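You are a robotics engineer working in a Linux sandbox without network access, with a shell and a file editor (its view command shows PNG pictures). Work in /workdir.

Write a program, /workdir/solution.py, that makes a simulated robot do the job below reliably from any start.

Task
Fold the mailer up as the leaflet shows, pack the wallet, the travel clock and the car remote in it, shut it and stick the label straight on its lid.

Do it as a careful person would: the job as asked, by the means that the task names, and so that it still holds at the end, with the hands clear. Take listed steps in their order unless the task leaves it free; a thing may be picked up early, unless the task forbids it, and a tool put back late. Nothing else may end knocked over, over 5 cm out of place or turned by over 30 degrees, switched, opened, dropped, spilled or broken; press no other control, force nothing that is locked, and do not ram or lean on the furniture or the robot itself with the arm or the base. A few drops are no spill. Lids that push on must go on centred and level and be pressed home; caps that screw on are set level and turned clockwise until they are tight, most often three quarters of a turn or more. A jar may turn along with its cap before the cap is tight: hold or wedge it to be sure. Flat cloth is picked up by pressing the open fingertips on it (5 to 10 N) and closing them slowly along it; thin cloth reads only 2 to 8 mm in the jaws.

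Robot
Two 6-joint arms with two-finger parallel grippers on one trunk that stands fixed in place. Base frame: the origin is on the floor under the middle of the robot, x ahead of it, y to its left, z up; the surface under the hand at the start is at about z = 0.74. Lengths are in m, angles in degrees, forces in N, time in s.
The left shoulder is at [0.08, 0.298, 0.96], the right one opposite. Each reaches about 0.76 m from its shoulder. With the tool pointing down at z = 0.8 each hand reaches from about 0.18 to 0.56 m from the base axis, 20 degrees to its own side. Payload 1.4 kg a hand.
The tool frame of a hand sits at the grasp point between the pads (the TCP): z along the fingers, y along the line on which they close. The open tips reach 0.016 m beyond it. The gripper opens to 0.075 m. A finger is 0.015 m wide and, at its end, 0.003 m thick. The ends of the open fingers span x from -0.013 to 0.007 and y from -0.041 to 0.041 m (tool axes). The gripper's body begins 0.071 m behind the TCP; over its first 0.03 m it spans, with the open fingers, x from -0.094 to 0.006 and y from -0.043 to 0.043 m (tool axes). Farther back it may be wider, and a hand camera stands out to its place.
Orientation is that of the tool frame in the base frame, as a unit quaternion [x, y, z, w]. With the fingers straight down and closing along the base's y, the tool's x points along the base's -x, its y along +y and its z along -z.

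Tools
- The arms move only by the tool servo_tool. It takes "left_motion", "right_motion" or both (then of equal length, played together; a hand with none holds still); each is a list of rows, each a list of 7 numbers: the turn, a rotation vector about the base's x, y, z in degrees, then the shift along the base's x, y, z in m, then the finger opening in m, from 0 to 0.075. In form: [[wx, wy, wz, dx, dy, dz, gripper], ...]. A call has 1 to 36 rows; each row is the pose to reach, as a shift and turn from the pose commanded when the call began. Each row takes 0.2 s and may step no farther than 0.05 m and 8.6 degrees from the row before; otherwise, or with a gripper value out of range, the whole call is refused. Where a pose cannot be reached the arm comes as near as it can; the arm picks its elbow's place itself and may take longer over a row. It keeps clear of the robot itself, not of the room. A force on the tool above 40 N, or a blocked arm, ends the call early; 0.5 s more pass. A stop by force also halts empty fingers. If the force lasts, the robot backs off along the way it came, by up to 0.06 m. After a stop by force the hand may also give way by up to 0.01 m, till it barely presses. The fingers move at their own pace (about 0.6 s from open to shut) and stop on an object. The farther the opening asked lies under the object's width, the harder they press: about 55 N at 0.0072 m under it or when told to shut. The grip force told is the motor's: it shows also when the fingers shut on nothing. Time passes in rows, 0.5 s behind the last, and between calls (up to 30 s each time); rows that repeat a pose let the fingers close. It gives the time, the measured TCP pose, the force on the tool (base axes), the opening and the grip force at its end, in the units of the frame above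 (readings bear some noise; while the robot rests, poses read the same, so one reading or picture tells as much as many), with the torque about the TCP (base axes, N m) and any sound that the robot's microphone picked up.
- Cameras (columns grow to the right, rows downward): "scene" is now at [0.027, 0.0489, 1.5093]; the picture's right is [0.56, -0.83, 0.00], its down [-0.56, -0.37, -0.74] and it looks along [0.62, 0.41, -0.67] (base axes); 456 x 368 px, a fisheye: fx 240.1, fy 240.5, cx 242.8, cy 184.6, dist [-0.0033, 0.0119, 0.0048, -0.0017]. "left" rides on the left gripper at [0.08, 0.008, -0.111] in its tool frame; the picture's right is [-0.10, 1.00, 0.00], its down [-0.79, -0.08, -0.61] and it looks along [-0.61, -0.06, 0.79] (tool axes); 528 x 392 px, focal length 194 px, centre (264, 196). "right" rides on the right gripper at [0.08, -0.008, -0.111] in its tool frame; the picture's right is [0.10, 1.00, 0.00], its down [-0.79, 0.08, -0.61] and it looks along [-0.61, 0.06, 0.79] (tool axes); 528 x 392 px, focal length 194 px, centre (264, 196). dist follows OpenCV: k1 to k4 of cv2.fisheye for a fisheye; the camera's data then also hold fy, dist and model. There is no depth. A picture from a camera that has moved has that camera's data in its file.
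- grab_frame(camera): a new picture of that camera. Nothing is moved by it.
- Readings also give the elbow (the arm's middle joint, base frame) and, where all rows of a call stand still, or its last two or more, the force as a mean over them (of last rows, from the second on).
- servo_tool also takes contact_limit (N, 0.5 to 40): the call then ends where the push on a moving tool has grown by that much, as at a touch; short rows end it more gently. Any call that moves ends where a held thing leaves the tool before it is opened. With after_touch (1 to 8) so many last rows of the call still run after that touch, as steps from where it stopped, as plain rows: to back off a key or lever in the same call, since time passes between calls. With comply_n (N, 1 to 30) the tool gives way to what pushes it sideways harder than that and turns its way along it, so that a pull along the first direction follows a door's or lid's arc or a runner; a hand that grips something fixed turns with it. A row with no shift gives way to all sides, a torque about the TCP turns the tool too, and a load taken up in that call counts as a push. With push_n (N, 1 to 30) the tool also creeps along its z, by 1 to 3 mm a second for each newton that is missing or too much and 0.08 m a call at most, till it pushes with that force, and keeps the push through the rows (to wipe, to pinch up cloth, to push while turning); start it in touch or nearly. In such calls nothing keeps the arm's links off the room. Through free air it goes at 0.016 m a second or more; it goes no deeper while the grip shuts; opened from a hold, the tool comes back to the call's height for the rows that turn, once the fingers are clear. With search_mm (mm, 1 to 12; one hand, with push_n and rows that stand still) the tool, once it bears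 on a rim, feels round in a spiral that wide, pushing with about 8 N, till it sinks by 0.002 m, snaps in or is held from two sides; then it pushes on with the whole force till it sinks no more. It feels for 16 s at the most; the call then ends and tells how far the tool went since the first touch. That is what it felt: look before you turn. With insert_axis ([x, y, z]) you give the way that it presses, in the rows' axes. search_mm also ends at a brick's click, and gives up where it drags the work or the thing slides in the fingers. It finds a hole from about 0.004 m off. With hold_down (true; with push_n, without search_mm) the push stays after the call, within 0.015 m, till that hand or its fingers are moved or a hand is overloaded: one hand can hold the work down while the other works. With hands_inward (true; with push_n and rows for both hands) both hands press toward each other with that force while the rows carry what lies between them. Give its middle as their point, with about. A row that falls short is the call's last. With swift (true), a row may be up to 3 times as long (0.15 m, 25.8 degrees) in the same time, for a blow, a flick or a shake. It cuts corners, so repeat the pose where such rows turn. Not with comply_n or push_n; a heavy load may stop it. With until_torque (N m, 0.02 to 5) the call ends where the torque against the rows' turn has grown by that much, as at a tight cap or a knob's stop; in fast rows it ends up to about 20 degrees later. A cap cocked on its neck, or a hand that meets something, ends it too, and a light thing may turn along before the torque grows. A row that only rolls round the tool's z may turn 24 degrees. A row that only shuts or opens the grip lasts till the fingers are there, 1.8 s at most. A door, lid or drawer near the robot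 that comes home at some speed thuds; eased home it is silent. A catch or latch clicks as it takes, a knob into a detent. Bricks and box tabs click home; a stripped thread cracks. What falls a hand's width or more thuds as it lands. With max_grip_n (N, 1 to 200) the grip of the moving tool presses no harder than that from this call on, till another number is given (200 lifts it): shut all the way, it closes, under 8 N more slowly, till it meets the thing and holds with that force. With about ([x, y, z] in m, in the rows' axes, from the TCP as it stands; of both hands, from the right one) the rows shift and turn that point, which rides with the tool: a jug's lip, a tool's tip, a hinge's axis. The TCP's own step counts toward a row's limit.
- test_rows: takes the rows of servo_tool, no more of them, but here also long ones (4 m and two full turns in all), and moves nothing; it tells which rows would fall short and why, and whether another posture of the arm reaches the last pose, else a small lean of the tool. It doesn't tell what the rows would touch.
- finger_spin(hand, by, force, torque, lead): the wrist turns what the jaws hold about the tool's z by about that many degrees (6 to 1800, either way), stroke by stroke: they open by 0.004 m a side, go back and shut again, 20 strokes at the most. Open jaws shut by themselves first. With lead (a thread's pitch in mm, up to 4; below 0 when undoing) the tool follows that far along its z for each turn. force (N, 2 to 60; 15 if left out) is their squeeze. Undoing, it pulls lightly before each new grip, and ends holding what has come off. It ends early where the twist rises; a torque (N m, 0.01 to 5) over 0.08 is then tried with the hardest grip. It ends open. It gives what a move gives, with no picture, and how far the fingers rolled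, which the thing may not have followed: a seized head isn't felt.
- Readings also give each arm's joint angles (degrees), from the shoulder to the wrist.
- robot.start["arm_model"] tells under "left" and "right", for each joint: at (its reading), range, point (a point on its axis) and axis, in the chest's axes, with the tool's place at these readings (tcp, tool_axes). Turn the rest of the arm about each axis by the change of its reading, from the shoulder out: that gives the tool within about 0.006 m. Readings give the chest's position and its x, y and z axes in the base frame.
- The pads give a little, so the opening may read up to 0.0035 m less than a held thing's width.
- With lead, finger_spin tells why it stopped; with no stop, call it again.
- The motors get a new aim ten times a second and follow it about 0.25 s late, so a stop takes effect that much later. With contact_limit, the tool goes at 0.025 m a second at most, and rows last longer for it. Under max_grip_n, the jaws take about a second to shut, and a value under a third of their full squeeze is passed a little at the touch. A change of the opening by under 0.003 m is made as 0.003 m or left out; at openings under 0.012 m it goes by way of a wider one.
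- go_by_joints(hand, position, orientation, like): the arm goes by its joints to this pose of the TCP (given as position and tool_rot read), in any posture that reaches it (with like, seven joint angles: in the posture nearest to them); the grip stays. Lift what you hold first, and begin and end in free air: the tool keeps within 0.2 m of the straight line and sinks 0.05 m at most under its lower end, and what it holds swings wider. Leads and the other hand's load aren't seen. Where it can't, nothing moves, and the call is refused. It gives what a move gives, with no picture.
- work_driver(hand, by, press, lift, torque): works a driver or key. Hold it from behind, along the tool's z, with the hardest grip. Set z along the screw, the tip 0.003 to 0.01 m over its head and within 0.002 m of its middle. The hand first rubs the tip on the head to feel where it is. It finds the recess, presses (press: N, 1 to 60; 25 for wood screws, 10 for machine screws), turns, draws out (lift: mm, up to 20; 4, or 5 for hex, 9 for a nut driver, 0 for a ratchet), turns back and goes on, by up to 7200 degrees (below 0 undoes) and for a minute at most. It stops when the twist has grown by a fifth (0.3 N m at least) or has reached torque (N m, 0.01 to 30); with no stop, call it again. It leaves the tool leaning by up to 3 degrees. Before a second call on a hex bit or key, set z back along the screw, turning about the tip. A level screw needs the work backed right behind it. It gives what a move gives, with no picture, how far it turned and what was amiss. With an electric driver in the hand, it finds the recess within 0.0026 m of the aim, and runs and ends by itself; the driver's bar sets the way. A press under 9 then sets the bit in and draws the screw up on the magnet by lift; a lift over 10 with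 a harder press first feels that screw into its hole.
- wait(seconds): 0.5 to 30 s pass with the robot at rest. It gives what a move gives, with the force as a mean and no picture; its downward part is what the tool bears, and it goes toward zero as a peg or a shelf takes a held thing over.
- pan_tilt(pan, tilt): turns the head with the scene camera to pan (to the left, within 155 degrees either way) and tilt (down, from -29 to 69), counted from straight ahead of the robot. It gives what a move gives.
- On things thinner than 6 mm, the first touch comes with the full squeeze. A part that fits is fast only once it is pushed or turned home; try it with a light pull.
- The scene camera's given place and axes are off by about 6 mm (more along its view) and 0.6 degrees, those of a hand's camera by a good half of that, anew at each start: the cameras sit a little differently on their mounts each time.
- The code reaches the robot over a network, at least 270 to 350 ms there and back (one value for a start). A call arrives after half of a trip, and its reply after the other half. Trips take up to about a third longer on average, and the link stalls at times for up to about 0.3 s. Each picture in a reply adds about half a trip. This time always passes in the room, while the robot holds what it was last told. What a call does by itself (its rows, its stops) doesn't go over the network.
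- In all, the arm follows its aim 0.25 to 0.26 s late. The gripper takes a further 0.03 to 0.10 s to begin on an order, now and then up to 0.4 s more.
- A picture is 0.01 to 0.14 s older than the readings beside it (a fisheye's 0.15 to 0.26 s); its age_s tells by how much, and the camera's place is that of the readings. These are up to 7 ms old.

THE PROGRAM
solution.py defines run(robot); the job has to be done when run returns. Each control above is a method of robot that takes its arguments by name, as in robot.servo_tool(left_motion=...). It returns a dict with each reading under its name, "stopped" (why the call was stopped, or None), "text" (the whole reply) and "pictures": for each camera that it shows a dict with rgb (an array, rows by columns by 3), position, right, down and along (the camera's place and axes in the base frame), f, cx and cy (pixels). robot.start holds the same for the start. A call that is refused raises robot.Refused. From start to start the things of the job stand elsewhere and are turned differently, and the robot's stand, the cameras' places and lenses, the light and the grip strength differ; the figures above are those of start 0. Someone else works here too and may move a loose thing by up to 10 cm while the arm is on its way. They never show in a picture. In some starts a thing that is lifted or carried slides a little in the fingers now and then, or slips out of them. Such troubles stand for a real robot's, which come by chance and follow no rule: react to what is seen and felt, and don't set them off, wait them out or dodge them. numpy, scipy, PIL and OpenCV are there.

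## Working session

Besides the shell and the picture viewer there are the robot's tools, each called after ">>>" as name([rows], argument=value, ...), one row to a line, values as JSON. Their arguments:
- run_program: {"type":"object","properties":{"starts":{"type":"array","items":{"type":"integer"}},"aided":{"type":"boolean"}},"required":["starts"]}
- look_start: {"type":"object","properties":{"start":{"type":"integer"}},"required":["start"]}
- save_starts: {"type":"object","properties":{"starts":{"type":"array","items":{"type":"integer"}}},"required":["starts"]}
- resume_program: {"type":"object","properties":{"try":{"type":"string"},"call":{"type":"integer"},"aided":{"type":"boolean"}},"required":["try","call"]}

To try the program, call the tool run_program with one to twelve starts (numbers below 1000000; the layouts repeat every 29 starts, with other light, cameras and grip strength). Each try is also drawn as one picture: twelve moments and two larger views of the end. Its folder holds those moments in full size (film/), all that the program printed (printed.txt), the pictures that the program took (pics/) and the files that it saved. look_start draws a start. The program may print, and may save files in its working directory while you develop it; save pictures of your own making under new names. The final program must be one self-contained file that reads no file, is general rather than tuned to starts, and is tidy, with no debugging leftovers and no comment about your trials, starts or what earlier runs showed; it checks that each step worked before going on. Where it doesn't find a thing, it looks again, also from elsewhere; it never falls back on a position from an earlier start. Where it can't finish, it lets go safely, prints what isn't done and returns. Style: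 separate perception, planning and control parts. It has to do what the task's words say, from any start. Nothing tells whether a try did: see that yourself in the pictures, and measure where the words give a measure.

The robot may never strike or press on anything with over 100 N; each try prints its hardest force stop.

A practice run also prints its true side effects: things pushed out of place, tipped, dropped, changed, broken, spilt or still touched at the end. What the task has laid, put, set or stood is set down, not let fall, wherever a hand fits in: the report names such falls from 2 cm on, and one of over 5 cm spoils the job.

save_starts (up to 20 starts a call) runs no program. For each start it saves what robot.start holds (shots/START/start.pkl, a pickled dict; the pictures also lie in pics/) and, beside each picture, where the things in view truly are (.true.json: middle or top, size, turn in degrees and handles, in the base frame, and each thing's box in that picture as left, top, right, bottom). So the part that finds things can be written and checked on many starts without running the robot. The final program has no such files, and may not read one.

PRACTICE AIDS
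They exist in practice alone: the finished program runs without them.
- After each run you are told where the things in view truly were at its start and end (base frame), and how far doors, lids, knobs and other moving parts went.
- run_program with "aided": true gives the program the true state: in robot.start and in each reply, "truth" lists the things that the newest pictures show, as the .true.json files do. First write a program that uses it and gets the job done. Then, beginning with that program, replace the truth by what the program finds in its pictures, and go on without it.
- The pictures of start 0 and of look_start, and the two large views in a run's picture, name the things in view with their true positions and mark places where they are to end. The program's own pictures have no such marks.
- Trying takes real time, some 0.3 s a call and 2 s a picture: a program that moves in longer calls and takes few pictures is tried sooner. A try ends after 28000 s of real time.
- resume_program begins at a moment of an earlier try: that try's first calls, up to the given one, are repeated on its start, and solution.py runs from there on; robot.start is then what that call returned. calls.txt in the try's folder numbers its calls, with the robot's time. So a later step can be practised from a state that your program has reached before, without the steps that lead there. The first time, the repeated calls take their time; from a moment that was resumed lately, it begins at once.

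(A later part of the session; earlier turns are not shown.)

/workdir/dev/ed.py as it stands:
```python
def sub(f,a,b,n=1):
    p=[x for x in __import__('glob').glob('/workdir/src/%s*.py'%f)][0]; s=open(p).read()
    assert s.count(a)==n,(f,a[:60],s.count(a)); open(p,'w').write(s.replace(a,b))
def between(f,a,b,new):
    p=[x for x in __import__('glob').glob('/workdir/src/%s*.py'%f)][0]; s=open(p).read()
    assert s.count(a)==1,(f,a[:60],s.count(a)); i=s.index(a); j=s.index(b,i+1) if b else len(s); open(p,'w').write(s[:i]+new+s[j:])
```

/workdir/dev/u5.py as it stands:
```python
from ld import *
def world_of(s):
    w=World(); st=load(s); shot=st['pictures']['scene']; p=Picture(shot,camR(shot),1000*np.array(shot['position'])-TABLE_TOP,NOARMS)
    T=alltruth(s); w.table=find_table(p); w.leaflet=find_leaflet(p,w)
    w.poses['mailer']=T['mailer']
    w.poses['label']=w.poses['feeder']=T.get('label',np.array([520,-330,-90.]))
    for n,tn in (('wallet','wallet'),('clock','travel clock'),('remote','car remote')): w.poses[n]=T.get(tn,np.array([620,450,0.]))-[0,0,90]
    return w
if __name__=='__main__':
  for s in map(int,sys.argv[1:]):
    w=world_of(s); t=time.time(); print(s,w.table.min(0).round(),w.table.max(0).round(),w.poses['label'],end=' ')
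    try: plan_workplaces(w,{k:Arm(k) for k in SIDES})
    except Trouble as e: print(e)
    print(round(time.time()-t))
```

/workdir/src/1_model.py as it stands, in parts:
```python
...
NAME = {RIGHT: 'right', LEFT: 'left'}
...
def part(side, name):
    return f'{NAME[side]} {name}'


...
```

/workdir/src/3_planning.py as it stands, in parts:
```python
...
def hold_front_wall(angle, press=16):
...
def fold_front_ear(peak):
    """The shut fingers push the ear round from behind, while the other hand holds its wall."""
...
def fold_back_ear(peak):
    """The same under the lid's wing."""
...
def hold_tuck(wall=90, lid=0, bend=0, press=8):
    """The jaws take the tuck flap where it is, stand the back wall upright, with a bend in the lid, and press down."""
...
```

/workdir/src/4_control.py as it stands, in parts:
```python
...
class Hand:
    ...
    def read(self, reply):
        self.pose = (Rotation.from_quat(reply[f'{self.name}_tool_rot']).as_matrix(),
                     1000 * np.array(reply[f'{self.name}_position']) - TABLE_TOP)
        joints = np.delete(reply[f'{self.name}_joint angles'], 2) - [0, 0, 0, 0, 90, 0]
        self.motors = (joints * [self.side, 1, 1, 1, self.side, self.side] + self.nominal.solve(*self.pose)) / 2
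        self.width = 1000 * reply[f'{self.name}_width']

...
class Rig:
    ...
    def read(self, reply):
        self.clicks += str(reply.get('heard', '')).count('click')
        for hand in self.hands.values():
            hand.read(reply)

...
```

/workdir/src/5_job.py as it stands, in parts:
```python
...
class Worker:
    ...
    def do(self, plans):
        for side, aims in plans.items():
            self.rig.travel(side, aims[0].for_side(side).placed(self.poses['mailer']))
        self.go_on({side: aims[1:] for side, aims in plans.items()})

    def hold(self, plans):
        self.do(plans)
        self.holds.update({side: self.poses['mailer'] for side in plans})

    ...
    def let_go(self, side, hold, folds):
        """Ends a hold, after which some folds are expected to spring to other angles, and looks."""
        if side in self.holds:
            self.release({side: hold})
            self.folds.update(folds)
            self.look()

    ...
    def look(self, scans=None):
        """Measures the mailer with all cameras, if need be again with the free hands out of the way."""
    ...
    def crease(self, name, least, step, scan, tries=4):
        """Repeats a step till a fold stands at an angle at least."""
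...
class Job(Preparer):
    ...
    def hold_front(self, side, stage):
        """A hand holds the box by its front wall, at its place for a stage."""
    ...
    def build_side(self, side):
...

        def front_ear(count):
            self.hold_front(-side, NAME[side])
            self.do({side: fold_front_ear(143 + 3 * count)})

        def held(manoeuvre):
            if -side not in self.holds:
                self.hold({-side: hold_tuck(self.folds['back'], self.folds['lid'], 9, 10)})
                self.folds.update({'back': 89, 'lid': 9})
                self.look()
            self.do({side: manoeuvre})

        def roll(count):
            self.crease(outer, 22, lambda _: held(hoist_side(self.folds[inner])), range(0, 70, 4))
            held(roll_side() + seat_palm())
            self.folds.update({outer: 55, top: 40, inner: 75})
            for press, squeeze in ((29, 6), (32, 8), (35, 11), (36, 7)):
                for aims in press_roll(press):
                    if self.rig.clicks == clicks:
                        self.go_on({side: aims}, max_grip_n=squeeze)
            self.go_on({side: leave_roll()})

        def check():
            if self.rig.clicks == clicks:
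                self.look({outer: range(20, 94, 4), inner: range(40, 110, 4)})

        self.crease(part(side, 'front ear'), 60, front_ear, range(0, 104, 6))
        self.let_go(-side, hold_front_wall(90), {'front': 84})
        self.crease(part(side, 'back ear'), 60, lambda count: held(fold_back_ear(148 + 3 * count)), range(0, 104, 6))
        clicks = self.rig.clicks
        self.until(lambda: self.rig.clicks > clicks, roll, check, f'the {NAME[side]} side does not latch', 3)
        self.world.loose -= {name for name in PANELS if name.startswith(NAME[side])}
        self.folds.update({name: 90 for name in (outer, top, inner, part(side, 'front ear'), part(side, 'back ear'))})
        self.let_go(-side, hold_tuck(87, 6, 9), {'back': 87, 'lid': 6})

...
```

```bash
cd /workdir; cat src/4_control.py; grep -h "right outer" runs/10[345]*/dev.txt | cut -c1-200 | head
```

```text
# ======================================================================================================================
# Control
# ======================================================================================================================

NOTHING = np.zeros((0, 4))


class Hand:
    """One arm: its readings, its last waypoint and what its motors were last told.

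    The joints are springs with friction. The motors are told to go beyond a waypoint by what the wanted force bends the
    arm, and to lead in the way that each joint last turned.
    """

    LAG = np.array([0.15, 0.28, 0.24, 0.17, 0.22, 0.2])

    def __init__(self, side):
        self.side, self.name = side, NAME[side]
        self.arm = self.nominal = Arm(side)
        self.load = NOTHING

    def read(self, reply):
        self.pose = (Rotation.from_quat(reply[f'{self.name}_tool_rot']).as_matrix(),
                     1000 * np.array(reply[f'{self.name}_position']) - TABLE_TOP)
        joints = np.delete(reply[f'{self.name}_joint angles'], 2) - [0, 0, 0, 0, 90, 0]
        self.motors = (joints * [self.side, 1, 1, 1, self.side, self.side] + self.nominal.solve(*self.pose)) / 2
        self.width = 1000 * reply[f'{self.name}_width']

    def rest(self, grip):
        """Takes the measured pose as the commanded one."""
        self.sent, self.lead, self.grip = self.nominal.solve(*self.pose), np.zeros(6), grip
        self.settle(self.arm.from_motors(self.sent))

    def settle(self, q):
        R, p = self.arm.tool(q)
        self.q, self.aim = q, Aim(p, R, self.grip, depth=16)

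    def bent_motors(self):
        """The motors' angles, less what the links give under the load that the motors' springs show."""
        return self.motors - Arm.SAG * (self.sent - self.LAG * self.lead - self.motors) / (Arm.GIVE - Arm.SAG)

    def tool(self):
        return self.arm.tool(self.arm.from_motors(self.bent_motors()))

    def miss(self):
        """The way from where the tool's point is to where it should be."""
        R, p = self.tool()
        return self.aim.point - p - R @ self.aim.at

    def spheres(self):
        return self.arm.spheres(self.q, max(self.grip, self.width), self.load)

    def solve(self, R, p):
        q = self.arm.solve(R, p).clip(Arm.LOW, Arm.HIGH)
        if np.linalg.norm(self.arm.tool(q)[1] - p, axis=-1).max() > 10:
            raise Trouble(f'the {self.name} hand cannot reach that far')
        return q

    def steps(self, q, grip, torques=0):
        """Rows of motor angles and opening that go through joint angles."""
        rows = []
        for joints, motors in zip(q, self.arm.to_motors(q) + Arm.GIVE * torques):
            self.lead, self.q = np.clip(self.lead + (joints - self.q) / 0.08, -1, 1), joints
            rows.append([*(motors + self.LAG * self.lead).clip(Arm.LOW + [-1, -1, 5, -1, -1, -1], Arm.HIGH + 1), grip])
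        self.grip = grip
        return rows

    def rows_for(self, aim):
        (R0, p0), (R, p) = self.aim.tool, aim.tool
        effort = np.r_[aim.force - self.aim.force, 10 * (aim.torque - self.aim.torque)]
        need = max(np.linalg.norm(p - p0) / aim.pace, np.linalg.norm(turn_between(R0, R)) / 6, np.linalg.norm(effort) / 2.5)
        return max(1, int(np.ceil(need - 1e-6)))

    def straight_to(self, aim, count, dwell):
        share = np.minimum(np.arange(1, count + dwell + 1) / count, 1)[:, None]
        R0, p0 = self.aim.tool
        R = rotation(share * turn_between(R0, aim.axes)) @ R0
        point, force, torque = (a + share * (b - a) for a, b in ((p0 + R0 @ aim.at, aim.point), (self.aim.force, aim.force),
                                                                 (self.aim.torque, aim.torque)))
        q = self.solve(R, point - R @ aim.at)
        rows = self.steps(q, aim.grip, self.arm.torques(self.arm.links(q), point, force, torque))
        self.aim = aim
        return rows

    def by_joints(self, route, grip, pace):
        rows = []
        for a, b in zip(route, route[1:]):
            R, p = self.arm.tool(np.linspace(a, b, 11))
            need = max(np.linalg.norm(np.diff(p, axis=0), axis=1).max() / pace,
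                       np.linalg.norm(turn_between(R[:-1], R[1:]), axis=1).max() / 7.5)
            count = int(np.ceil(10 * need + 0.5))
            share = np.minimum(np.arange(1, count + 2) / (count - 0.5), 1)[:, None]
            rows += self.steps(a + share * (b - a), grip)
        self.settle(route[-1])
        return rows


class Rig:
    """Both arms and the cameras."""

    def __init__(self, robot, world):
        self.robot, self.world = robot, world
        self.hands = {side: Hand(side) for side in SIDES}
        self.clicks = 0
        self.gentle = set()                 # the hands whose grip is limited
        self.read(robot.start)
        for hand in self.hands.values():
            hand.rest(hand.width)
            self.anchor(hand)

    def read(self, reply):
        self.clicks += str(reply.get('heard', '')).count('click')
        for hand in self.hands.values():
            hand.read(reply)

    def grab(self, camera):
        name = NAME.get(camera, camera)
        return self.robot.grab_frame(camera=name)['pictures'][name]

    def turn_head(self, pan, tilt):
        self.read(self.robot.pan_tilt(pan=pan, tilt=tilt))
        self.read(self.robot.wait(seconds=0.5))

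    def anchor(self, hand):
        """Makes sure of the commanded pose, from which all rows count. The hand is in free air."""
        R, p = hand.nominal.tool(hand.sent)
        self.read(self.robot.go_by_joints(hand=hand.name, position=((p + TABLE_TOP) / 1000).tolist(),
                                          orientation=Rotation.from_matrix(R).as_quat().tolist()))
        hand.adrift = False

    def play(self, rows, **options):
        """Sends each hand's rows of motor angles and opening. The shorter list waits at its end."""
        count = max(map(len, rows.values()))
        tracks = {side: np.array([[*self.hands[side].sent, r[0][6]], *r] + [r[-1]] * (count - len(r))) for side, r in rows.items()}
        splits = np.ones(count)
        for side, track in tracks.items():
            R, p = self.hands[side].nominal.tool(track[:, :6])
            splits = np.max([splits, np.linalg.norm(np.diff(p, axis=0), axis=1) / 45,
                             np.linalg.norm(turn_between(R[:-1], R[1:]), axis=1) / 8.2], axis=0)
        times = np.concatenate([n + np.arange(1, k + 1) / k for n, k in enumerate(np.ceil(splits).astype(int))])
        tracks = {side: np.stack([np.interp(times, np.arange(count + 1), column) for column in track.T], 1)
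                  for side, track in tracks.items()}
        while count := min(36, *map(len, tracks.values())):
            done = self.send({side: track[:count] for side, track in tracks.items()}, options)
            tracks = {side: track[done:] for side, track in tracks.items()}

    def send(self, tracks, options):
        """One call. Gives the number of rows done: after a slip from the jaws the rest is still to do."""
        motions = {}
        for side, track in tracks.items():
            hand = self.hands[side]
            (R0, p0), (R, p) = hand.nominal.tool(hand.sent), hand.nominal.tool(track[:, :6])
            motions[f'{hand.name}_motion'] = np.hstack([turn_between(R0, R), (p - p0) / 1000, track[:, 6:].clip(0, 75) / 1000]).tolist()
            hand.sent = track[-1, :6]
        if 'max_grip_n' in options:
            self.gentle |= set(tracks)
        elif self.gentle & set(tracks):
            options, self.gentle = {**options, 'max_grip_n': 200}, self.gentle - set(tracks)
        reply = self.robot.servo_tool(**motions, **options)
        self.read(reply)
        stop = reply['stopped'] or next((key for key in reply if 'out of reach' in key), None)
        if not stop:
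            return len(track)
        if 'held thing' not in stop or any(len(self.hands[side].load) for side in tracks):
            for hand in self.hands.values():
                hand.rest(hand.grip if hand.width > hand.grip else hand.width)
                hand.adrift = True
            raise Trouble(stop)
        done, back = int(re.search(r'row (\d+)', stop)[1]), {}
        for side, hand in self.hands.items():
            goal = tracks[side][done - 1] if side in tracks else [*hand.sent, hand.grip]
            hand.sent = hand.nominal.solve(*hand.pose)
            back[side] = list(np.linspace([*hand.sent, goal[6]], goal, 6)[1:])
        self.play(back)
        return done

    def move(self, plans, **options):
        """Takes hands straight through their waypoints; in step if they have equally many."""
        plans = {side: aims for side, aims in plans.items() if aims}
        groups = [list(plans)] if len(set(map(len, plans.values()))) == 1 else [[side] for side in plans]
        rows = {side: [] for side in plans}
        try:
            for group in groups:
                for aims in zip(*(plans[side] for side in group)):
                    count = max(self.hands[side].rows_for(aim) for side, aim in zip(group, aims))
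                    for side, aim in zip(group, aims):
                        rows[side] += self.hands[side].straight_to(aim, count, max(a.dwell for a in aims))
        except Trouble:
            for hand in self.hands.values():
                hand.settle(hand.arm.from_motors(hand.motors))
            raise
        if rows:
            self.play(rows, **options)

    def follow(self, side, aims, **options):
        """Takes a hand through waypoints, and sees to it that it gets to those with a stay."""
        start = 0
        for count, aim in enumerate(aims, 1):
            if aim.stay:
                self.move({side: aims[start:count]})
                self.trim(side, unit(aim.force)[None], limit=1 + 2 * np.linalg.norm(aim.force))
                self.read(self.robot.wait(seconds=aim.stay))
                start = count
        self.move({side: aims[start:]}, **options)

    def travel(self, side, aim, but=(), pace=35):
        """Takes a hand through free air to a waypoint."""
        hand = self.hands[side]
        route = arm_route(hand, hand.solve(*aim.tool), max(aim.grip, hand.width), self.world.obstacles(but), self.hands[-side])
        rows = hand.by_joints(route, aim.grip, pace)
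        self.play({side: rows + rows[-1:] * aim.dwell})
        if hand.adrift:
            self.anchor(hand)

    def trim(self, side, directions, tolerance=2, limit=12):
        """Corrects the force of the last waypoint till the tool's point is there, as seen along some directions."""
        hand = self.hands[side]
        for _ in range(3):
            miss = directions @ hand.miss()
            if np.linalg.norm(miss) < tolerance:
                break
            levers = hand.arm.torques(hand.arm.links(hand.q), hand.aim.point, directions)
            give = 1000 * (levers * np.radians(Arm.GIVE)) @ levers.T
            force = hand.aim.force + np.linalg.solve(give, miss) @ directions
            self.move({side: [hand.aim.but(force=force * min(1, limit / np.linalg.norm(force)), dwell=2)]})

    def set_down(self, side):
        """Lowers what a hand carries till it touches something."""
        hand = self.hands[side]
        R, p = hand.tool()
        hand.settle(hand.arm.solve(R, p))
        with contextlib.suppress(Trouble):
            self.move({side: [Aim((*p[:2], 20), R, hand.grip, depth=16, pace=5)]}, contact_limit=5)

    def withdraw(self, side):
        """Eases off, lets go and draws the fingers back, wherever they are."""
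        hand = self.hands[side]
        if len(hand.load) and hand.width > 20:
            self.set_down(side)
        R, p = hand.tool()
        here = Aim(p, R, hand.grip, depth=16, dwell=1)
        opened = here.but(grip=min(75, hand.width + 14), dwell=3)
        ways = [opened.shifted(way, dwell=0) for way in (-70 * R[:, 2], (0, 0, 70), -30 * R[:, 2])]
        hand.load = NOTHING
        hand.settle(hand.arm.solve(R, p))
        self.move({side: [here, opened] + [way for way in ways if hand.arm.slack(hand.arm.solve(*way.tool)) > 1][:1]})
262   699 look ['right outer'] [375.  37. -81.] moved [ 1.  3. -0.] true ri=47 rfe=84 li=53 fr=90 ba=81 li=5 | est rbe=84 ro=29 | err [-0.3 -2.6  0.5]  sh 0.80 0.1s 
```

```bash
cd /workdir; cat src/3_planning.py | sed -n 420,731p
```

```text
    """The jaws round the V of lid and tuck flap."""
    on_flap, on_lid = lid_points(lid, 122, 34, 22)
    across = on_lid - on_flap
    return across_lid(on_flap, bearing(*across), np.hypot(*across) + wider, (0.3 * push, -push - ramp(lid, [0, 20], [0, 4])),
                      lean=ramp(lid, [5, 50], [48, 28]))


def push_lid(lid, press, forward=0, grip=60):
    return across_lid(lid_points(lid, 0, 0, 24)[1], forward, grip, (0, -press), finger=-1)


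def lower_lid():
    return sweep(clasp_lid, 5, 70, pace=8, dwell=2)


def press_lid_home(press=12):
    return [push_lid(70, 4, 20, 38), push_lid(70, 4, 10, 48), push_lid(70, 4), *sweep(lambda a: push_lid(a, 6), 75, 90, pace=5),
            push_lid(90, press).but(dwell=3), push_lid(90, 0), push_lid(90, 0).shifted((0, 0, 50))]


def watch_points():
    """Places beside the mailer from which a hand's camera sees it whole, the best first."""
    return [Aim(point, stance(*angles), 75, pace=30, dwell=2)
            for point, angles in (((200, 15, 165), (18, 45, 62)), ((210, -40, 190), (30, 35, 45)), ((180, 30, 210), (10, 30, 80)))]


# ---- The items and the label -----------------------------------------------------------------------------------------

# Where each item lies in the box, and the leads of the fingers with which it can be put there.
PACKING = {'remote': (np.eye(3), np.array([38, 3, 7.]), (40,)),
           'clock': (np.eye(3), np.array([-28, 3, 7.]), (40,)),
           'wallet': (rot(X, 13) @ rot(Z, -90), np.array([0, 9, 31.]), (20, 10, 28, 0))}
ANY_LEAD = (20, 30, 10, 40, 0, -12, -24)


def grasp(name, forward):
    """The jaws across an item, in its frame."""
    return Aim((0, 0.3 * forward, 5.5), stance(forward), min(ITEM_SIZES[name][0] + 24, 75))


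def load_of(name, forward):
    """Spheres in the tool's frame that cover an item in the jaws."""
    (R, p), (width, length, height) = grasp(name, forward).tool, ITEM_SIZES[name]
    middles = np.array([(x * (width / 2 - 10), y * (length / 2 - 10), height / 2) for x in (-1, 0, 1) for y in (-1, -1 / 3, 1 / 3, 1)])
    return np.c_[(middles - p) @ R, np.full(len(middles), 14.)]


def take_up(hold):
    return [hold.drawn_back(70, dwell=2), hold.but(dwell=1), hold.but(grip=0, dwell=3), hold.shifted((0, 0, 35), grip=0)]


def is_gripped(name, width):
    """Whether an opening of the jaws fits an item. The wallet squashes."""
    return -10 < width - ITEM_SIZES[name][0] < 5


def put_down(hold, width):
    return [hold.shifted((0, 0, 35), grip=0), hold.but(grip=0, pace=7, dwell=2), hold.but(grip=width + 12, dwell=3),
            hold.drawn_back(70, grip=width + 12, pace=15)]


def put_in_box(name, forward):
    R, t, _ = PACKING[name]
    hold, loose = grasp(name, forward).moved(R, t).but(grip=0), ITEM_SIZES[name][0] + 5
    over = hold.shifted((0, -8, 86 - t[2]), pace=15)
    return [over.shifted((0, -70, 25)), over.but(dwell=1), hold.but(pace=8, dwell=2), hold.but(grip=loose, dwell=3),
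            over.but(grip=loose, pace=10), over.shifted((0, -70, 25), grip=loose, pace=20)]


def rake(axes, start, end):
    """A fingertip on top of an item draws it over the table."""
    top = Aim((*start[:2], 16), axes)
    pull = 2 * unit(np.r_[end[:2] - start[:2], 0])
    there = top.shifted(np.r_[end[:2] - start[:2], 0])
    return [top.shifted((0, 0, 35)), top, top.but(force=np.array([0, 0, -5.]), dwell=1), there.but(force=pull - [0, 0, 5], dwell=1),
            there, there.shifted((0, 0, 40))]


def peel_label():
    """In the label's frame: the jaws shut on its free end and lift it off the feeder."""
    def at(y, up, grip=0, **timing):
        return Aim((0, y, FEEDER_HEIGHT + up), stance(42, 0, 90), grip, **timing)

    return [at(-45, 60, 44, dwell=2), at(-25, 3, 44), at(-24, 1, 44, dwell=1), at(-24, 4, 24, dwell=2), at(-24, 6, 12, dwell=2),
            at(-24, 7, dwell=3), at(-20, 25, pace=3), at(-20, 40, pace=3), at(-24, 80, pace=5)]


LABEL_SPOT = 15
LID_TOP = 74


def over_lid(y, z, grip=0, **how):
    return Aim((LABEL_SPOT, y, z), stance(58, 0, 90), grip, **how)


def lay_label():
    return [over_lid(-15, 160), over_lid(-15, 120, dwell=2), over_lid(-15, 106, pace=3), over_lid(-20, 96, pace=3),
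            over_lid(-24, 86, pace=3), over_lid(-25, 80, pace=3, dwell=1)]


def leave_label():
    return [over_lid(-25, 80, 8, finger=1, dwell=3), over_lid(-47, 79, 8, finger=1, pace=3), over_lid(-75, 110, 8, finger=1)]


def dab(x, y, press):
    at = Aim((x, y, LID_TOP), stance(0, 35, 90))
    return [at.shifted((0, 0, 25), pace=15), at, at.but(force=np.array([0., 0, -press]), dwell=2)]


# ---- Where the work is done ------------------------------------------------------------------------------------------

USUAL_PLACE = np.array([410., 35, -90])
POSE_WEIGHTS = np.array([1, 1, 4])
Stage = namedtuple('Stage', 'outline rests waypoints')


def both(name, angle):
    return {part(side, name): angle for side in SIDES}


def landmarks(aims, spacing=22):
    """A few waypoints that stand for many: the outermost first, till every other one is near one of them."""
    marks = np.array([np.r_[aim.tool[1], 90 * aim.axes.ravel(), 2 * aim.force, aim.grip / 2] for aim in aims])
    chosen = [np.linalg.norm(marks - marks.mean(0), axis=1).argmax()]
    while (apart := cdist(marks, marks[chosen]).min(1)).max() > spacing:
        chosen.append(apart.argmax())
    return [aims[n] for n in chosen]


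def work_stages():
    """For each stage: points on the mailer's edges, the points that the table has to bear and the hands' waypoints."""
    def by(sides, *manoeuvres):
        return [(side, aim.for_side(side)) for aim in landmarks(sum(manoeuvres, [])) for side in sides]

    def stage(folds, rests, waypoints):
        return Stage(edge_points(mailer_shape(folds), 6), np.c_[rectangle(*rests), np.zeros(4)], waypoints)

    base, hold, raised = (-98, 98, -49, 49), hold_inner_wall(47), both('inner', 47)
    boxed = {name: 90 for name in PANELS if name not in ('lid', 'tuck', *both('wing', 0))}
    front = by(SIDES, hold_front_wall(80))
    stages = {'prise': stage({}, (-256, 256, -47, 47), by(SIDES, hold_far_outer_wall(), prise_inner_wall(), hold)),
              'front': stage(raised, (-95, 95, -66, 120), by(SIDES, hold, tilt_base('front'))),
              'back': stage({**raised, 'front': 35}, (-95, 95, -30, 120), by(SIDES, hold, tilt_base('back'))),
              'walls': stage({**raised, 'front': 30, 'back': 25}, base, by([RIGHT], hold_inner_wall(47, ANCHORED, 12)) + by(SIDES, hold)
                             + by([LEFT], push_front_wall(35, 148), push_back_wall(30, 146)) + front)}
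    for side in SIDES:
        stages[NAME[side]] = stage({**raised, 'front': 80, 'back': 80}, base, front + by([-side], hold_tuck(78, 5, 9)) + by(
            [side], fold_back_ear(150), fold_front_ear(145), hoist_side(47), roll_side(), *press_roll(33), leave_roll()))
    packing = [(side, aim) for name, side in zip(PACKING, (RIGHT, LEFT, LEFT)) for aim in put_in_box(name, PACKING[name][2][0])]
    stages['pack'] = stage(boxed, base, packing + front)
    stages['shut'] = stage(boxed, base, by(SIDES, hold_tuck(), fold_wing(160)) + by([LEFT], hold_wing(83), dab(0, 22, 8)) + front
                           + by([RIGHT], crease_tuck(), fold_tuck(), lower_lid(), press_lid_home(), lay_label(), leave_label()))
    return stages


class Planner:
    """Chooses where the mailer and the items are to lie, and how they get there."""

    HUB = np.array([[0., 35, 0]])       # the point of the flat blank round which the fingers press to move it

    def __init__(self, world, hands):
        self.world, self.hands = world, hands
        self.stages = work_stages()
        self.places = {}

    def room(self, side, aims, obstacles):
        return np.min([room_for(self.hands[side].arm, aim, obstacles) for aim in aims], axis=0)

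    def stage_room(self, name, poses):
        stage, furniture = self.stages[name], self.world.furniture()
        room = np.minimum(clearance(to_world(poses, stage.outline), 0, furniture),
                          2 * self.world.inside_table(to_world(poses, stage.rests)).min(1))
        for side, aim in stage.waypoints:
            live = room > 0
            if live.any():
                room[live] = np.minimum(room[live], self.room(side, [aim.placed(poses[live])], furniture))
        return room.clip(max=24)

    def plan_places(self):
        """The mailer stays where it is from stage to stage, as long as that leaves room."""
        grid = np.array(list(itertools.product(range(335, 480, 15), range(-85, 240, 20), range(-114, -65, 8))), float)
        place = USUAL_PLACE
        for name in self.stages:
            if self.stage_room(name, place[None])[0] < 16:
                room = self.stage_room(name, grid)
                if room.max() <= 0:
                    raise Trouble('there is no room to work on the table')
                ways = cdist(grid * POSE_WEIGHTS, [place * POSE_WEIGHTS, USUAL_PLACE * POSE_WEIGHTS]).sum(1)
                place = grid[np.argmax(np.where(room > 0, room - 0.02 * ways, -np.inf))]
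            self.places[name] = place

    def is_placed(self, name):
        """Whether the mailer lies near enough to its place for a stage."""
        poses = np.array([self.world.poses['mailer'], self.places[name]])
        here, there = self.stage_room(name, poses)
        return here > max(min(there - 6, 10), 0) and np.linalg.norm(pose_change(*poses) * POSE_WEIGHTS) < 45

    def blank_route(self):
        """Closely spaced poses by which the flat blank gets to its first place."""
        start, furniture, outline = self.world.poses['mailer'], self.world.furniture(), self.stages['prise'].outline

        def room(poses):
            hub = to_world(poses, self.HUB)[:, 0]
            return np.min([clearance(to_world(poses, outline), 0, furniture), self.world.inside_table(hub) - 50,
                           540 - hub[:, 0], hub[:, 0] - 240, 260 - np.abs(hub[:, 1])], axis=0)

        change, random = pose_change(start, self.places['prise']), np.random.default_rng(0)
        for margin, extra in itertools.product((20, 8), (0, -360 * np.sign(change[2]))):
            goal = start + change + [0, 0, extra]
            samples = start + random.uniform(0, 1, (300, 1)) * (goal - start) + random.normal(0, (70, 70, 15), (300, 3))
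            route = find_route(start, goal, samples, room, POSE_WEIGHTS, margin)
            if route is not None:
                return np.vstack([start, *(poses_between(a, b) for a, b in zip(route, route[1:]))])
        raise Trouble('the blank cannot be brought to where it is to be folded')

    def drag_stroke(self, route):
        """The waypoints by which two fingertips take the blank along as much of a route as they can, and its pose then."""
        route = route[np.maximum.accumulate(np.abs(route[:, 2] - route[0, 2])) < 66]
        across = np.r_[cs(-90 - (route[:, 2].min() + route[:, 2].max()) / 2), 0]
        plans, furniture = {}, self.world.furniture()
        for side in SIDES:
            choices = [drag(side, to_world(route, self.HUB + radius * side * across)[:, 0]) for radius in (120, 100, 80)]
            plans[side] = max(choices, key=lambda aims: min(self.room(side, aims, furniture), 10))
        return plans, route[-1]

    def work_space(self, names, route):
        """Spheres that cover what the mailer and the hands take up low over the table in some stages and on a route."""
        clouds = [to_world(self.places[name], self.stages[name].outline) for name in names]
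        clouds += [to_world(pose, self.stages['prise'].outline) for pose in route]
        balls = [np.c_[np.vstack(clouds), np.full(sum(map(len, clouds)), 10.)]]
        for name in names:
            for side, aim in self.stages[name].waypoints:
                arm = self.hands[side].arm
                balls.append(np.column_stack(arm.spheres(arm.solve(*aim.placed(self.places[name]).tool), aim.grip)))
        balls = np.vstack(balls)
        balls = balls[balls[:, 2] - balls[:, 3] < 35]
        return balls[:, :3], balls[:, 3]

    def grasps(self, name, pose, leads, obstacles, need=8):
        """The grasps (side, lead, turn of the item's frame) that have room at a pose of an item, the best first."""
        found = []
        for side, (rank, lead), turn in itertools.product(SIDES, enumerate(leads), (0, 180)):
            room = self.room(side, take_up(grasp(name, lead).placed(pose + [0, 0, turn])), obstacles)
            if room > need:
                facing = cs(pose[2] + turn + 90) @ unit(pose[:2] - self.hands[side].arm.base[:2])
                found.append((min(room, 25) - rank + 6 * facing - side * pose[1] / 40, side, lead, turn))
        return [choice[1:] for choice in sorted(found, reverse=True)]

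    def resting_place(self, name, side, lead, turn, space):
        """The nearest pose out of the way at which a grasp can set an item down, and from which it can be packed."""
        world, base = self.world, self.hands[side].arm.base
        poses = np.array([(x, y, bearing(x - base[0], y - base[1]) - 90 + twist)
                          for x in range(220, 600, 25) for y in -side * np.arange(100, 700, 25) for twist in (0, -30, 30)])
        others = world.obstacles(but=(name, 'mailer'))
        room = np.min([self.room(side, take_up(grasp(name, PACKING[name][2][0]).placed(poses)), others) - 10,
                       self.room(side, take_up(grasp(name, lead).placed(poses)), others),
                       clearance(to_world(poses, edge_points(SHAPES[name], 4)), 0, others) - 30, world.inside_table(poses) - 60], axis=0)
        poses = poses[room > 10]
        order = np.argsort(np.linalg.norm(pose_change(world.poses[name] + [0, 0, turn], poses) * [1, 1, 0.7], axis=1))
        for margin in (45, 22):
            for pose in poses[order]:
                if clearance(*space, world.shape(name, pose)) > margin:
                    return pose
        return None

    def raking(self, name):
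        """The hand and the waypoints that draw an item to where the jaws can take it, and its pose then."""
        start, obstacles = self.world.poses[name], self.world.obstacles(but=(name,))
        side = min(SIDES, key=lambda side: np.linalg.norm(start[:2] - self.hands[side].arm.base[:2]))
        heading = bearing(*(start[:2] - self.hands[side].arm.base[:2]))
        for margin, distance, swerve in itertools.product((10, -20), range(70, 280, 35), (0, -25, 25, -50, 50, -90, 90, 180)):
            end = start - np.r_[distance * cs(heading + swerve), 0]
            way = to_world(poses_between(start, end)[1:], edge_points(SHAPES[name], 4))
            if (clearance(way, 0, obstacles).min() < margin or self.world.inside_table(end) < 60
                    or not self.grasps(name, end, ANY_LEAD, obstacles, 14)):
                continue
            for lead, yaw in itertools.product((15, 0, 30, 42, 52, 62), (0, 90, -90)):
                aims = rake(stance(lead, 0, yaw, heading - 90), start, end)
                if (lead < 50 or yaw) and self.room(side, aims, self.world.furniture()) > 5:
                    return side, aims, end
        raise Trouble(f'the {name} is out of reach')

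    def calibration_views(self, side, count=8):
        """Views of the flat blank that between them tell most about an arm's errors, in a handy order."""
        arm, random = self.hands[side].arm, np.random.default_rng(1)
        spots = to_world(self.world.poses['mailer'], random.uniform((-70, -30, 0), (70, 110, 0), (600, 3)))
        forward, lean, yaw, height = random.uniform((-20, -25, -60, 130), (45, 50, 130, 230), (600, 4)).T
        axes = stance(forward, side * lean, side * yaw, -90)
        sight = axes @ [-0.2, 0, 0.98]
        points = spots + sight * (height / sight[:, 2])[:, None] - axes @ [50, 0, 0]
        views = [Aim((*point[:2], z), R, 75, depth=16, dwell=2) for point, z, R in zip(points, height, axes)]
        batch = views[0].but(point=np.array([view.point for view in views]), axes=axes)
        usable = np.flatnonzero((self.room(side, [batch], self.world.obstacles()) > 25) & (sight[:, 2] < -0.6))
        q = arm.solve(*batch.tool)
        R, p = arm.camera(q[usable])
        nudged = [Arm(side, errors) for errors in np.diag(Calibration.ARM_SPREAD)]
        slopes = np.stack([np.hstack([5 * turn_between(R, R1), p1 - p])
                           for R1, p1 in (other.camera(q[usable] + other.offsets) for other in nudged)], -1)
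        gains, known, chosen = np.swapaxes(slopes, 1, 2) @ slopes, np.eye(18), []
        for _ in range(min(count, len(usable))):
            best = np.linalg.slogdet(known + gains)[1].argmax()
            known, gains[best] = known + gains[best], 0
            chosen.append(usable[best])
        tour = [min(chosen, key=lambda n: sight[n, 2])] if chosen else []
        while len(tour) < len(chosen):
            tour.append(min((n for n in chosen if n not in tour), key=lambda n: np.abs(q[n] - q[tour[-1]]).max()))
        return [views[n] for n in tour]

    def watch_point(self, side):
        pose, obstacles = self.world.poses['mailer'], self.world.obstacles()
        pose = np.r_[pose[:2], np.clip(wrap(pose[2] + 90), -15, 15) - 90]
        return next((aim for aim in placed(watch_points(), side, pose) if self.room(side, [aim], obstacles) > 12), parked(side))
```

```bash
cd /workdir; cat dev/mk.sh; ls dev; cat dev/mock.py; cat dev/ed.py
```

```text
#!/bin/bash
# dev build: mk.sh "devrun arguments" [extra file]
cd /workdir
{ cat src/[0-9]*.py; echo; echo "import sys,time,pickle; sys.path.insert(0,'/workdir/dev'); import wrap as W; np.set_printoptions(suppress=True,precision=2,linewidth=400); cv2.setNumThreads(1)"
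  echo "import types; _m=types.ModuleType('sol'); _m.__dict__.update(globals()); sys.modules['sol']=_m"
  echo "for _v in list(globals().values()):"; echo "    if isinstance(_v,type) and _v.__module__==__name__: _v.__module__='sol'"
  cat dev/devrun.py; [ -n "$2" ] && cat $2; echo "def run(robot): devrun(robot,$1)"; } > solution.py
python -m py_compile solution.py
__pycache__
cal96.pkl
clear.py
d1.py
d2.py
devrun.py
dry.py
ear.py
ed.py
flatfit.py
geo.py
harness.py
kin.py
ld.py
lib0.py
lib1.py
lib2.py
lib3.py
lib4.py
lib5.py
lib6.py
lim.py
looks.py
mk.sh
mock.py
opt.py
out.sh
p4.pkl
p4b.pkl
places.py
pp.py
r.sh
res.sh
s066.py
s_left.py
scan.py
show.py
t1.py
t10.py
t11.py
t12.py
t13.py
t14.py
t15.py
t16.py
t17.py
t18.py
t19.py
t2.py
t20.py
t21.py
t22.py
t23.py
t24.py
t25.py
t3.py
t4.py
t5.py
t6.py
t7.py
t8.py
t9.py
u1.py
u2.py
u3.py
u4.py
u5.py
u6.py
u7.py
util.py
view.py
worlds
wrap.py
from ld import *
from u5 import world_of
import traceback,os
def surveyed(s):
    w=world_of(s); f=f'/workdir/dev/worlds/{s}.pkl'
    if os.path.exists(f):
        w.table,lf=pickle.load(open(f,'rb')); w.leaflet=[(Solid(o,0,270,50),R,t) for o,R,t in lf]
    else: w.leaflet=[]
    return w
class Fake:
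    class Refused(Exception): pass
    def __init__(s,st):
        s.start={k:v for k,v in st.items() if k!='pictures'}; s.H={k:Hand(k) for k in SIDES}; s.t=0; s.job=None; s.n=0; s.worst={}
        for h in s.H.values(): h.read(st); h.g=75; h.obj=0
    def reply(s):
        r={'stopped':None}
        for k,h in s.H.items():
            R,p=h.pose; q=h.nominal.solve(R,p); r[h.name+'_tool_rot']=Rotation.from_matrix(R).as_quat(); r[h.name+'_position']=(p+TABLE_TOP)/1000
            r[h.name+'_joint angles']=np.insert(q*[k,1,1,1,k,k]+[0,0,0,0,90,0],2,0); r[h.name+'_width']=max(h.g,h.obj)/1000
        s.n+=1; return r
    def note(s,key,v):
        key=(s.stage,key); s.worst[key]=min(s.worst.get(key,1e9),v)
    def servo_tool(s,**k):
        n=len(next(iter(k.values()))); s.t+=0.2*n+0.9; B={}
        for side,h in s.H.items():
            m=np.array(k.get(h.name+'_motion',[[0]*6+[h.g/1000]]*n)); R=rotation(m[:,:3])@h.pose[0]; p=h.pose[1]+1000*m[:,3:6]
            q=h.nominal.solve(R,p); a=s.job.hands[side].arm; s.note('slack',h.nominal.slack(q).min()); qq=a.from_motors(q)
            B[side]=[a.spheres(x,1000*g) for x,g in zip(qq,m[:,6])]; h.pose=R[-1],p[-1]; h.g=1000*m[-1,6]
            if h.name+'_motion' in k and 'label' in s.job.poses:
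                M=np.array([b[0] for b in B[side]]); [s.note(f'F{i}{h.name[0]}',clearance(M,B[side][0][1],[o]).min()) for i,o in enumerate(s.job.world.furniture())]
        s.note('arms',min((cdist(a[0],b[0])-a[1][:,None]-b[1]).min() for a,b in zip(B[1],B[-1])))
        return s.reply()
    def go_by_joints(s,**k): s.t+=1; return s.reply()
    def pan_tilt(s,**k): s.t+=1; return s.reply()
    def wait(s,**k): s.t+=1; return s.reply()
EXPECT={'inner':47,'ear':85,'wing':84,'outer':35,'lid':90}
def dry(start,upto=99):
    r=Fake(load(start)); r.stage='init'; job=r.job=Job(r); w=surveyed(start); job.world.table=w.table; job.world.leaflet=w.leaflet; job.poses.update(w.poses); E=job.eyes; ev=[]
    job.survey=job.park; E.calibrate=lambda c:True; E.notice_shift=lambda:0; E.pictures=lambda *c:[None]*len(c); E.find_feeder=lambda p:job.poses['label']; E.find_item=lambda n,p:job.poses[n]
    def close_up(n,side):
        if n!='label': r.H[side].obj=ITEM_SIZES[n][0]
        return True
    E.close_up=close_up
    carry=job.carry
    def c2(n,side,aims): carry(n,side,aims); r.H[side].obj=0; ev.append(f'{n[:3]}>{aims[1].point[:2].round()}')
    job.carry=c2
    for fn in ('raking','drag_stroke'):
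        def mk(f,fn):
            def g(*a): ev.append(fn[:4]); return f(*a)
            return g
        setattr(job.planner,fn,mk(getattr(job.planner,fn),fn))
    def track(p,scans):
        r.t+=1.5
        for n in scans: job.folds[n]=EXPECT.get(n.split()[-1]) or (35 if job.folds[n]<20 else 82)
        return True
    E.track_mailer=track
    go=job.go_on
    def g2(pl):
        go(pl)
        if any(len(a)==1 and a[0].grip==0 and a[0].force[2]<-20 for a in pl.values()): job.rig.clicks+=1
    job.go_on=g2; T=[]
    for title,f in job.steps()[:upto]:
        r.stage=title; t0=time.process_time()
        try: f()
        except Exception as e:
            print(start,'FAIL',title,repr(e)); 
            if not isinstance(e,Trouble): traceback.print_exc()
            break
        T.append(f'{r.t:.0f}/{time.process_time()-t0:.0f}')
    print(start,*T,'calls',r.n,*ev); print('   ',{k:tuple(map(int,v)) for k,v in job.planner.places.items() if (v!=USUAL_PLACE).any()},{f'{a[:14]}:{b}':round(float(v)) for (a,b),v in r.worst.items() if v<{'slack':1,'arms':6}.get(b,4)})
    return job
if __name__=='__main__':
    for s in map(int,sys.argv[1:]): dry(s)
def sub(f,a,b,n=1):
    p=[x for x in __import__('glob').glob('/workdir/src/%s*.py'%f)][0]; s=open(p).read()
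    assert s.count(a)==n,(f,a[:60],s.count(a)); open(p,'w').write(s.replace(a,b))
def between(f,a,b,new):
    p=[x for x in __import__('glob').glob('/workdir/src/%s*.py'%f)][0]; s=open(p).read()
    assert s.count(a)==1,(f,a[:60],s.count(a)); i=s.index(a); j=s.index(b,i+1) if b else len(s); open(p,'w').write(s[:i]+new+s[j:])
```

```bash
cd /workdir; cat dev/devrun.py; cat dev/wrap.py
```

```text
"""dev run: logs, compares vision with the truth, may put the truth in its place, checkpoints"""
import os,traceback
TN={'mailer front wall':'front','mailer back wall':'back','mailer lid':'lid','mailer tuck flap':'tuck'}
for _s in('left','right'): TN.update({f'mailer {_s} outer wall':f'{_s} outer',f'mailer {_s} wall top':f'{_s} top',f'mailer {_s} inner wall':f'{_s} inner',f'mailer {_s} lid wing':f'{_s} wing',f'mailer {_s} back ear':f'{_s} back ear',f'mailer {_s} front ear':f'{_s} front ear'})
TI={'wallet':'wallet','clock':'travel clock','remote':'car remote','label':'label','mailer':'mailer'}
def short(n): return ''.join(w[0] for w in n.split()) if ' ' in n else n[:2]
Aim.stay=0; Rig.gentle=set()
def devrun(robot,upto=99,aid=True,ck=None,k=None,after=None,replan=False,patience=3):
    r=W.Rec(robot); out=open('dev.txt','w',buffering=1); S={'G':None,'k':0}
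    def log(*a): print(f'{r.n:3d} {r.time:5.0f}',*a,file=out)
    r.log=log
    if ck:
        job,S=pickle.load(open(ck,'rb')); job.rig.robot=r; job.planner.stages=work_stages(); r.n=S['n']; S['k']=S['k'] if k is None else k; replan and job.planner.plan_places()
    else: job=Job(r)
    def tp(n):
        t=r.truth.get(TI[n])
        if not t: return None
        p=np.array([1000*t['centre'][0],1000*t['centre'][1],t['yaw']-90*(n in ITEM_SIZES)])
        if S['G'] is not None:
            a,b=S['G']; p=np.r_[to_world(a,to_local(b,p*[1,1,0]))[:2],p[2]+a[2]-b[2]]
        return p
    def tf(since): return {TN[n]:t['now'] for n,t in r.truth.items() if n in TN and t['at']>=since}
    def fs(F): return ' '.join(f'{short(n)}={v:.0f}' for n,v in F.items() if abs(v)>2.5)
    def track(self,pictures,scans):
        before=(job.poses['mailer'].copy(),dict(job.folds),set(job.world.loose)); t0=time.process_time(); ok=TRACK(self,pictures,scans); F=tf(r.n-2); P=tp('mailer')
        r.mark('look',dict(before=before,scans={k:list(v) for k,v in scans.items()},pose=P,folds=F,got=(job.poses['mailer'],dict(job.folds)),holds=list(job.holds),places=[(p.axes,p.origin,p.tint) for p in pictures],arms=[np.concatenate(x) for x in zip(*(h.spheres() for h in job.hands.values()))],table=job.world.table))
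        if P is None: log('look',ok,job.poses['mailer'].round(),f'sh {self.share:.2f}',fs(job.folds)); return ok
        d=pose_change(P,job.poses['mailer']); bad={n:job.folds[n]-v for n,v in F.items() if abs(job.folds[n]-v)>4}
        log('look',list(scans),P.round(),'moved',pose_change(before[0],P).round(),'true',fs(F),'| est',fs({n:job.folds[n] for n in {*scans,*job.world.loose} if n not in F}),'| err',d.round(1),fs(bad),f'sh {self.share:.2f} {time.process_time()-t0:.1f}s','' if ok else 'LOST')
        if aid:
            if np.abs(d*[1,1,2]).max()>3: job.poses['mailer']=P
            job.folds.update({n:F[n] for n in bad}); ok=True
        CK(); return ok
    def CK():
        S['n']=r.n; job.rig.robot=None; st=job.planner.stages; job.planner.stages=None; pickle.dump((job,S),open(f'cl{r.n}.pkl','wb')); job.rig.robot=r; job.planner.stages=st
    job.__class__.CK=staticmethod(CK)
    def close(self,name,side):
        b=job.poses[name]; ok=CLOSE(self,name,side); P=tp(name)
        if P is not None:
            e=lambda p:(lambda d:np.r_[d[:2],wrap(d[2],180)].round(1))(pose_change(P,p)); log('close',name,ok,'scene err',e(b),'err',e(job.poses[name]))
        return ok
    TRACK,CLOSE=Eyes.track_mailer,Eyes.close_up; Eyes.track_mailer=track; Eyes.close_up=close
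    def traced(cls,name,f=lambda *a:a):
        g=getattr(cls,name)
        def h(self,*a,**k):
            log('>',name,*f(*a)); return g(self,*a,**k)
        setattr(cls,name,h)
    traced(Worker,'back_off'); traced(Preparer,'put_aside',lambda n,s:[n]); traced(Preparer,'carry',lambda n,s,a:[n,s,a[1].point.round(),'w',round(job.hands[s].width,1)]); traced(Planner,'raking'); traced(Planner,'drag_stroke',lambda ro:[ro[0].round(),ro[-1].round()])
    TRIM=Rig.trim; BO=Worker.back_off; S.setdefault('bo',0)
    def trim(self,side,d,**k):
        h=self.hands[side]; a=(d@h.miss()).round(1); f=np.linalg.norm(h.aim.force); t=fs(tf(r.n)); TRIM(self,side,d,**k); log('   trim',a,'>',(d@h.miss()).round(1),f'F {f:.1f}>{np.linalg.norm(h.aim.force):.1f}',t,'>',fs(tf(r.n)))
    Rig.trim=trim
    def attempt(self,step,*a):
        try: step(*a); return True
        except Trouble as e:
            log('   INTERRUPTED',e); S['bo']+=1
            if S['bo']>patience: raise RuntimeError('too many interruptions')
            self.back_off(); return False
    Worker.attempt=attempt
    steps=job.steps(); res='OK'
    try:
        for k in range(S['k'],min(upto,len(steps))):
            title,f=steps[k]; S.update(k=k,n=r.n); job.rig.robot=None; pickle.dump((job,S),open(f'ck{k}.pkl','wb')); job.rig.robot=r; log('==',k,title)
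            f()
            if k==1:
                T=tp('mailer'); log('cal',job.eyes.misfits.round(1),job.eyes.calibration.errors.round(1),len(job.eyes.calibration.placings))
                if T is not None: S['G']=(job.poses['mailer'].copy(),T); log('gauge',pose_change(T,job.poses['mailer']).round(1))
            if k==2: log('places',{k:tuple(map(int,v)) for k,v in job.planner.places.items()})
        if after: after(job,r,log)
    except Exception as e:
        res=f'FAIL {title}: {e!r}'; log(res,traceback.format_exc() if not isinstance(e,Trouble) else '')
    try: job.back_off(); job.eyes.pictures('scene',*SIDES); log('end',fs(tf(r.n-2))); job.park()
    except Exception as e: log('park',repr(e))
    print(res,round(r.time)); log('END',res)

def snap(job,r,log,tag,side=None,cams=('scene',)):
    job.eyes.pictures(*cams); F={TN[n]:t['now'] for n,t in r.truth.items() if n in TN and t['at']>=r.n-len(cams)+1}; tab=''
    if side and all(part(side,n) in F for n in('outer','top','inner')):
        o,t,i=(F[part(side,n)] for n in('outer','top','inner')); tab='tab '+str(([98,1.5]+72*cs(o)+6*cs(o+t)+73*cs(o+t+i)).round(1))
    log(tag,' '.join(f'{short(n)}={v:.0f}' for n,v in F.items() if abs(v)>2.5),tab,*(() if side is None else ('miss',(job.hands[side].miss()@frame(job.poses['mailer'])[0]).round(1),'w',round(job.hands[side].width,1),r.last[NAME[side]+'_gripper_force'],r.last[NAME[side]+'_contact_force'])))
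"""dev harness: logs calls, keeps pictures and truth on disk, checkpoints"""
import pickle, os, time, traceback, gzip
import numpy as np
class Rec:
    def __init__(s,robot):
        s.r=robot; s.start=robot.start; s.Refused=robot.Refused; s.n=0; s.f=open('log.bin','wb'); s.truth={}; s.time=0; s.log=print; s.put('start',{},robot.start)
    def put(s,n,k,r):
        s.time=r.get('time_s',s.time)
        if 'left_position' in r: s.last=r
        for t in r.get('truth',[]): s.truth[t['name']]=dict(t,at=s.n)
        for a in r:
            if 'leant' in a or 'out of reach' in a or a=='heard': s.log('   NOTE',a,r[a])
        if r.get('stopped'): s.log('   STOP',r['stopped'][:110])
        pickle.dump((s.n,n,k,{a:b for a,b in r.items() if a not in('text','arm_model')}),s.f); s.f.flush()
    def mark(s,tag,data): pickle.dump((s.n,'mark',tag,data),s.f); s.f.flush()
    def __getattr__(s,n):
        if n.startswith('__'): raise AttributeError(n)
        f=getattr(s.r,n)
        def g(**k):
            r=f(**k); s.n+=1; s.put(n,k,r); return r
        return g
def read(path):
    out=[]
    with open(path,'rb') as f:
        while True:
            try: out.append(pickle.load(f))
            except (EOFError,pickle.UnpicklingError): return out
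```

```bash
cd /workdir; cat > /tmp/e.py <<'EOF'
exec(open('/workdir/dev/ed.py').read())
between(5,"        def front_ear(count):","        def roll(count):",'''        def held(manoeuvre):
            self.hold_front(-side, NAME[side])
            self.do({side: manoeuvre})

        def back_ear(count):
            if -side not in self.holds:
                self.hold({-side: hold_tuck(self.folds['back'], self.folds['lid'], 9, 10)})
                self.folds.update({'back': 89, 'lid': 9})
                self.look()
            self.do({side: fold_back_ear(148 + 3 * count)})

''')
sub(5,"""        self.crease(part(side, 'front ear'), 60, front_ear, range(0, 104, 6))
        self.let_go(-side, hold_front_wall(90), {'front': 84})
        self.crease(part(side, 'back ear'), 60, lambda count: held(fold_back_ear(148 + 3 * count)), range(0, 104, 6))
""","""        self.crease(part(side, 'front ear'), 60, lambda count: held(fold_front_ear(143 + 3 * count)), range(0, 104, 6))
        self.let_go(-side, hold_front_wall(90), {'front': 84})
        self.crease(part(side, 'back ear'), 60, back_ear, range(0, 104, 6))
        self.let_go(-side, hold_tuck(87, 6, 9), {'back': 83, 'lid': 6})
""")
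sub(5,"self.let_go(-side, hold_tuck(87, 6, 9), {'back': 87, 'lid': 6})","self.let_go(-side, hold_front_wall(90), {'front': 88, 'back': 87})")
EOF
python /tmp/e.py; dev/mk.sh "upto=8, k=6, ck='/workdir/runs/106_start11/cl249.pkl'"
```

```text
(no output)
```

>>> resume_program(try="106_start11", call=249, aided=true)

```text
start 11: the program ran to its end; ended at 1018 s after 127 calls; force stops 0; side effects: none; picture: runs/107_start11/film.png
truly, at the start (base frame, m): mailer middle [0.388, 0.004, 0.741], turned -81.0 degrees; wallet middle [0.401, 0.49, 0.748], turned 153.0 degrees; mailer inside top [0.392, 0.005, 0.743], turned -81.0 degrees; travel clock middle [0.325, 0.33, 0.748], turned 50.0 degrees; car remote middle [0.535, -0.195, 0.748], turned 34.0 degrees; label middle [0.376, -0.354, 0.815], turned -106.0 degrees; mailer left inner wall middle [0.355, 0.213, 0.741], turned to -0.0 degrees (shut 90.0, open 0.0); mailer left wall top middle [0.361, 0.175, 0.741], turned to -0.0 degrees (shut 90.0, open 0.0); mailer left outer wall middle [0.367, 0.137, 0.741], turned to -0.0 degrees (shut 90.0, open 0.0); label feeder middle [0.422, -0.367, 0.777], turned -106.0 degrees; mailer left back ear middle [0.451, 0.133, 0.741], turned to 0.0 degrees (shut 90.0, open 0.0); mailer left front ear middle [0.288, 0.107, 0.741], turned to -0.0 degrees (shut 90.0, open 0.0); mailer left lid wing middle [0.534, 0.142, 0.741], turned to 0.0 degrees (shut 90.0, open 0.0); mailer back wall middle [0.471, 0.018, 0.741], turned to -0.0 degrees (shut 90.0, open 0.0); mailer front wall middle [0.305, -0.009, 0.741], turned to 0.0 degrees (shut 90.0, open 0.0); mailer lid middle [0.553, 0.031, 0.741], turned to -0.0 degrees (shut 90.0, open 0.0)
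truly, at the end (base frame, m): mailer middle [0.4, 0.043, 0.742], turned -85.0 degrees; wallet middle [0.401, 0.49, 0.748], turned 153.0 degrees; mailer inside top [0.404, 0.044, 0.743], turned -85.0 degrees; travel clock middle [0.394, 0.375, 0.748], turned 12.0 degrees; car remote middle [0.572, -0.275, 0.748], turned -28.0 degrees; label middle [0.376, -0.354, 0.815], turned -106.0 degrees; label feeder middle [0.422, -0.367, 0.777], turned -106.0 degrees; mailer left inner wall middle [0.384, 0.24, 0.769], turned to 52.2 degrees (shut 90.0, open 0.0); mailer left wall top middle [0.386, 0.216, 0.742], turned to 0.4 degrees (shut 90.0, open 0.0); mailer left front ear middle [0.338, 0.155, 0.776], turned to -1.0 degrees (shut 90.0, open 0.0); mailer left lid wing middle [0.428, 0.159, 0.843], turned to 0.1 degrees (shut 90.0, open 0.0)
truly, parts that move: mailer left inner wall turns from 90 (shut) to 0 (open) degrees: -0 at the start, -0 to 52.9 on the way, 52.2 at the end; mailer left wall top turns from 90 (shut) to 0 (open) degrees: -0 at the start, -0 to 0.5 on the way, 0.4 at the end; mailer left outer wall turns from 90 (shut) to 0 (open) degrees: -0 at the start, -0.4 to 2.5 on the way, -0.3 at the end; mailer left back ear turns from 90 (shut) to 0 (open) degrees: 0 at the start, -1.3 to 0 on the way, -1.1 at the end; mailer left front ear turns from 90 (shut) to 0 (open) degrees: -0 at the start, -1.1 to -0 on the way, -1 at the end; mailer left lid wing turns from 90 (shut) to 0 (open) degrees: 0 at the start, 0 to 0.1 on the way, 0.1 at the end; mailer back wall turns from 90 (shut) to 0 (open) degrees: -0 at the start, -0 to 91.5 on the way, 73.1 at the end; mailer front wall turns from 90 (shut) to 0 (open) degrees: 0 at the start, 0 to 89.9 on the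 way, 85.1 at the end
FAIL build the right side: Trouble('the right side does not latch') 1018
```

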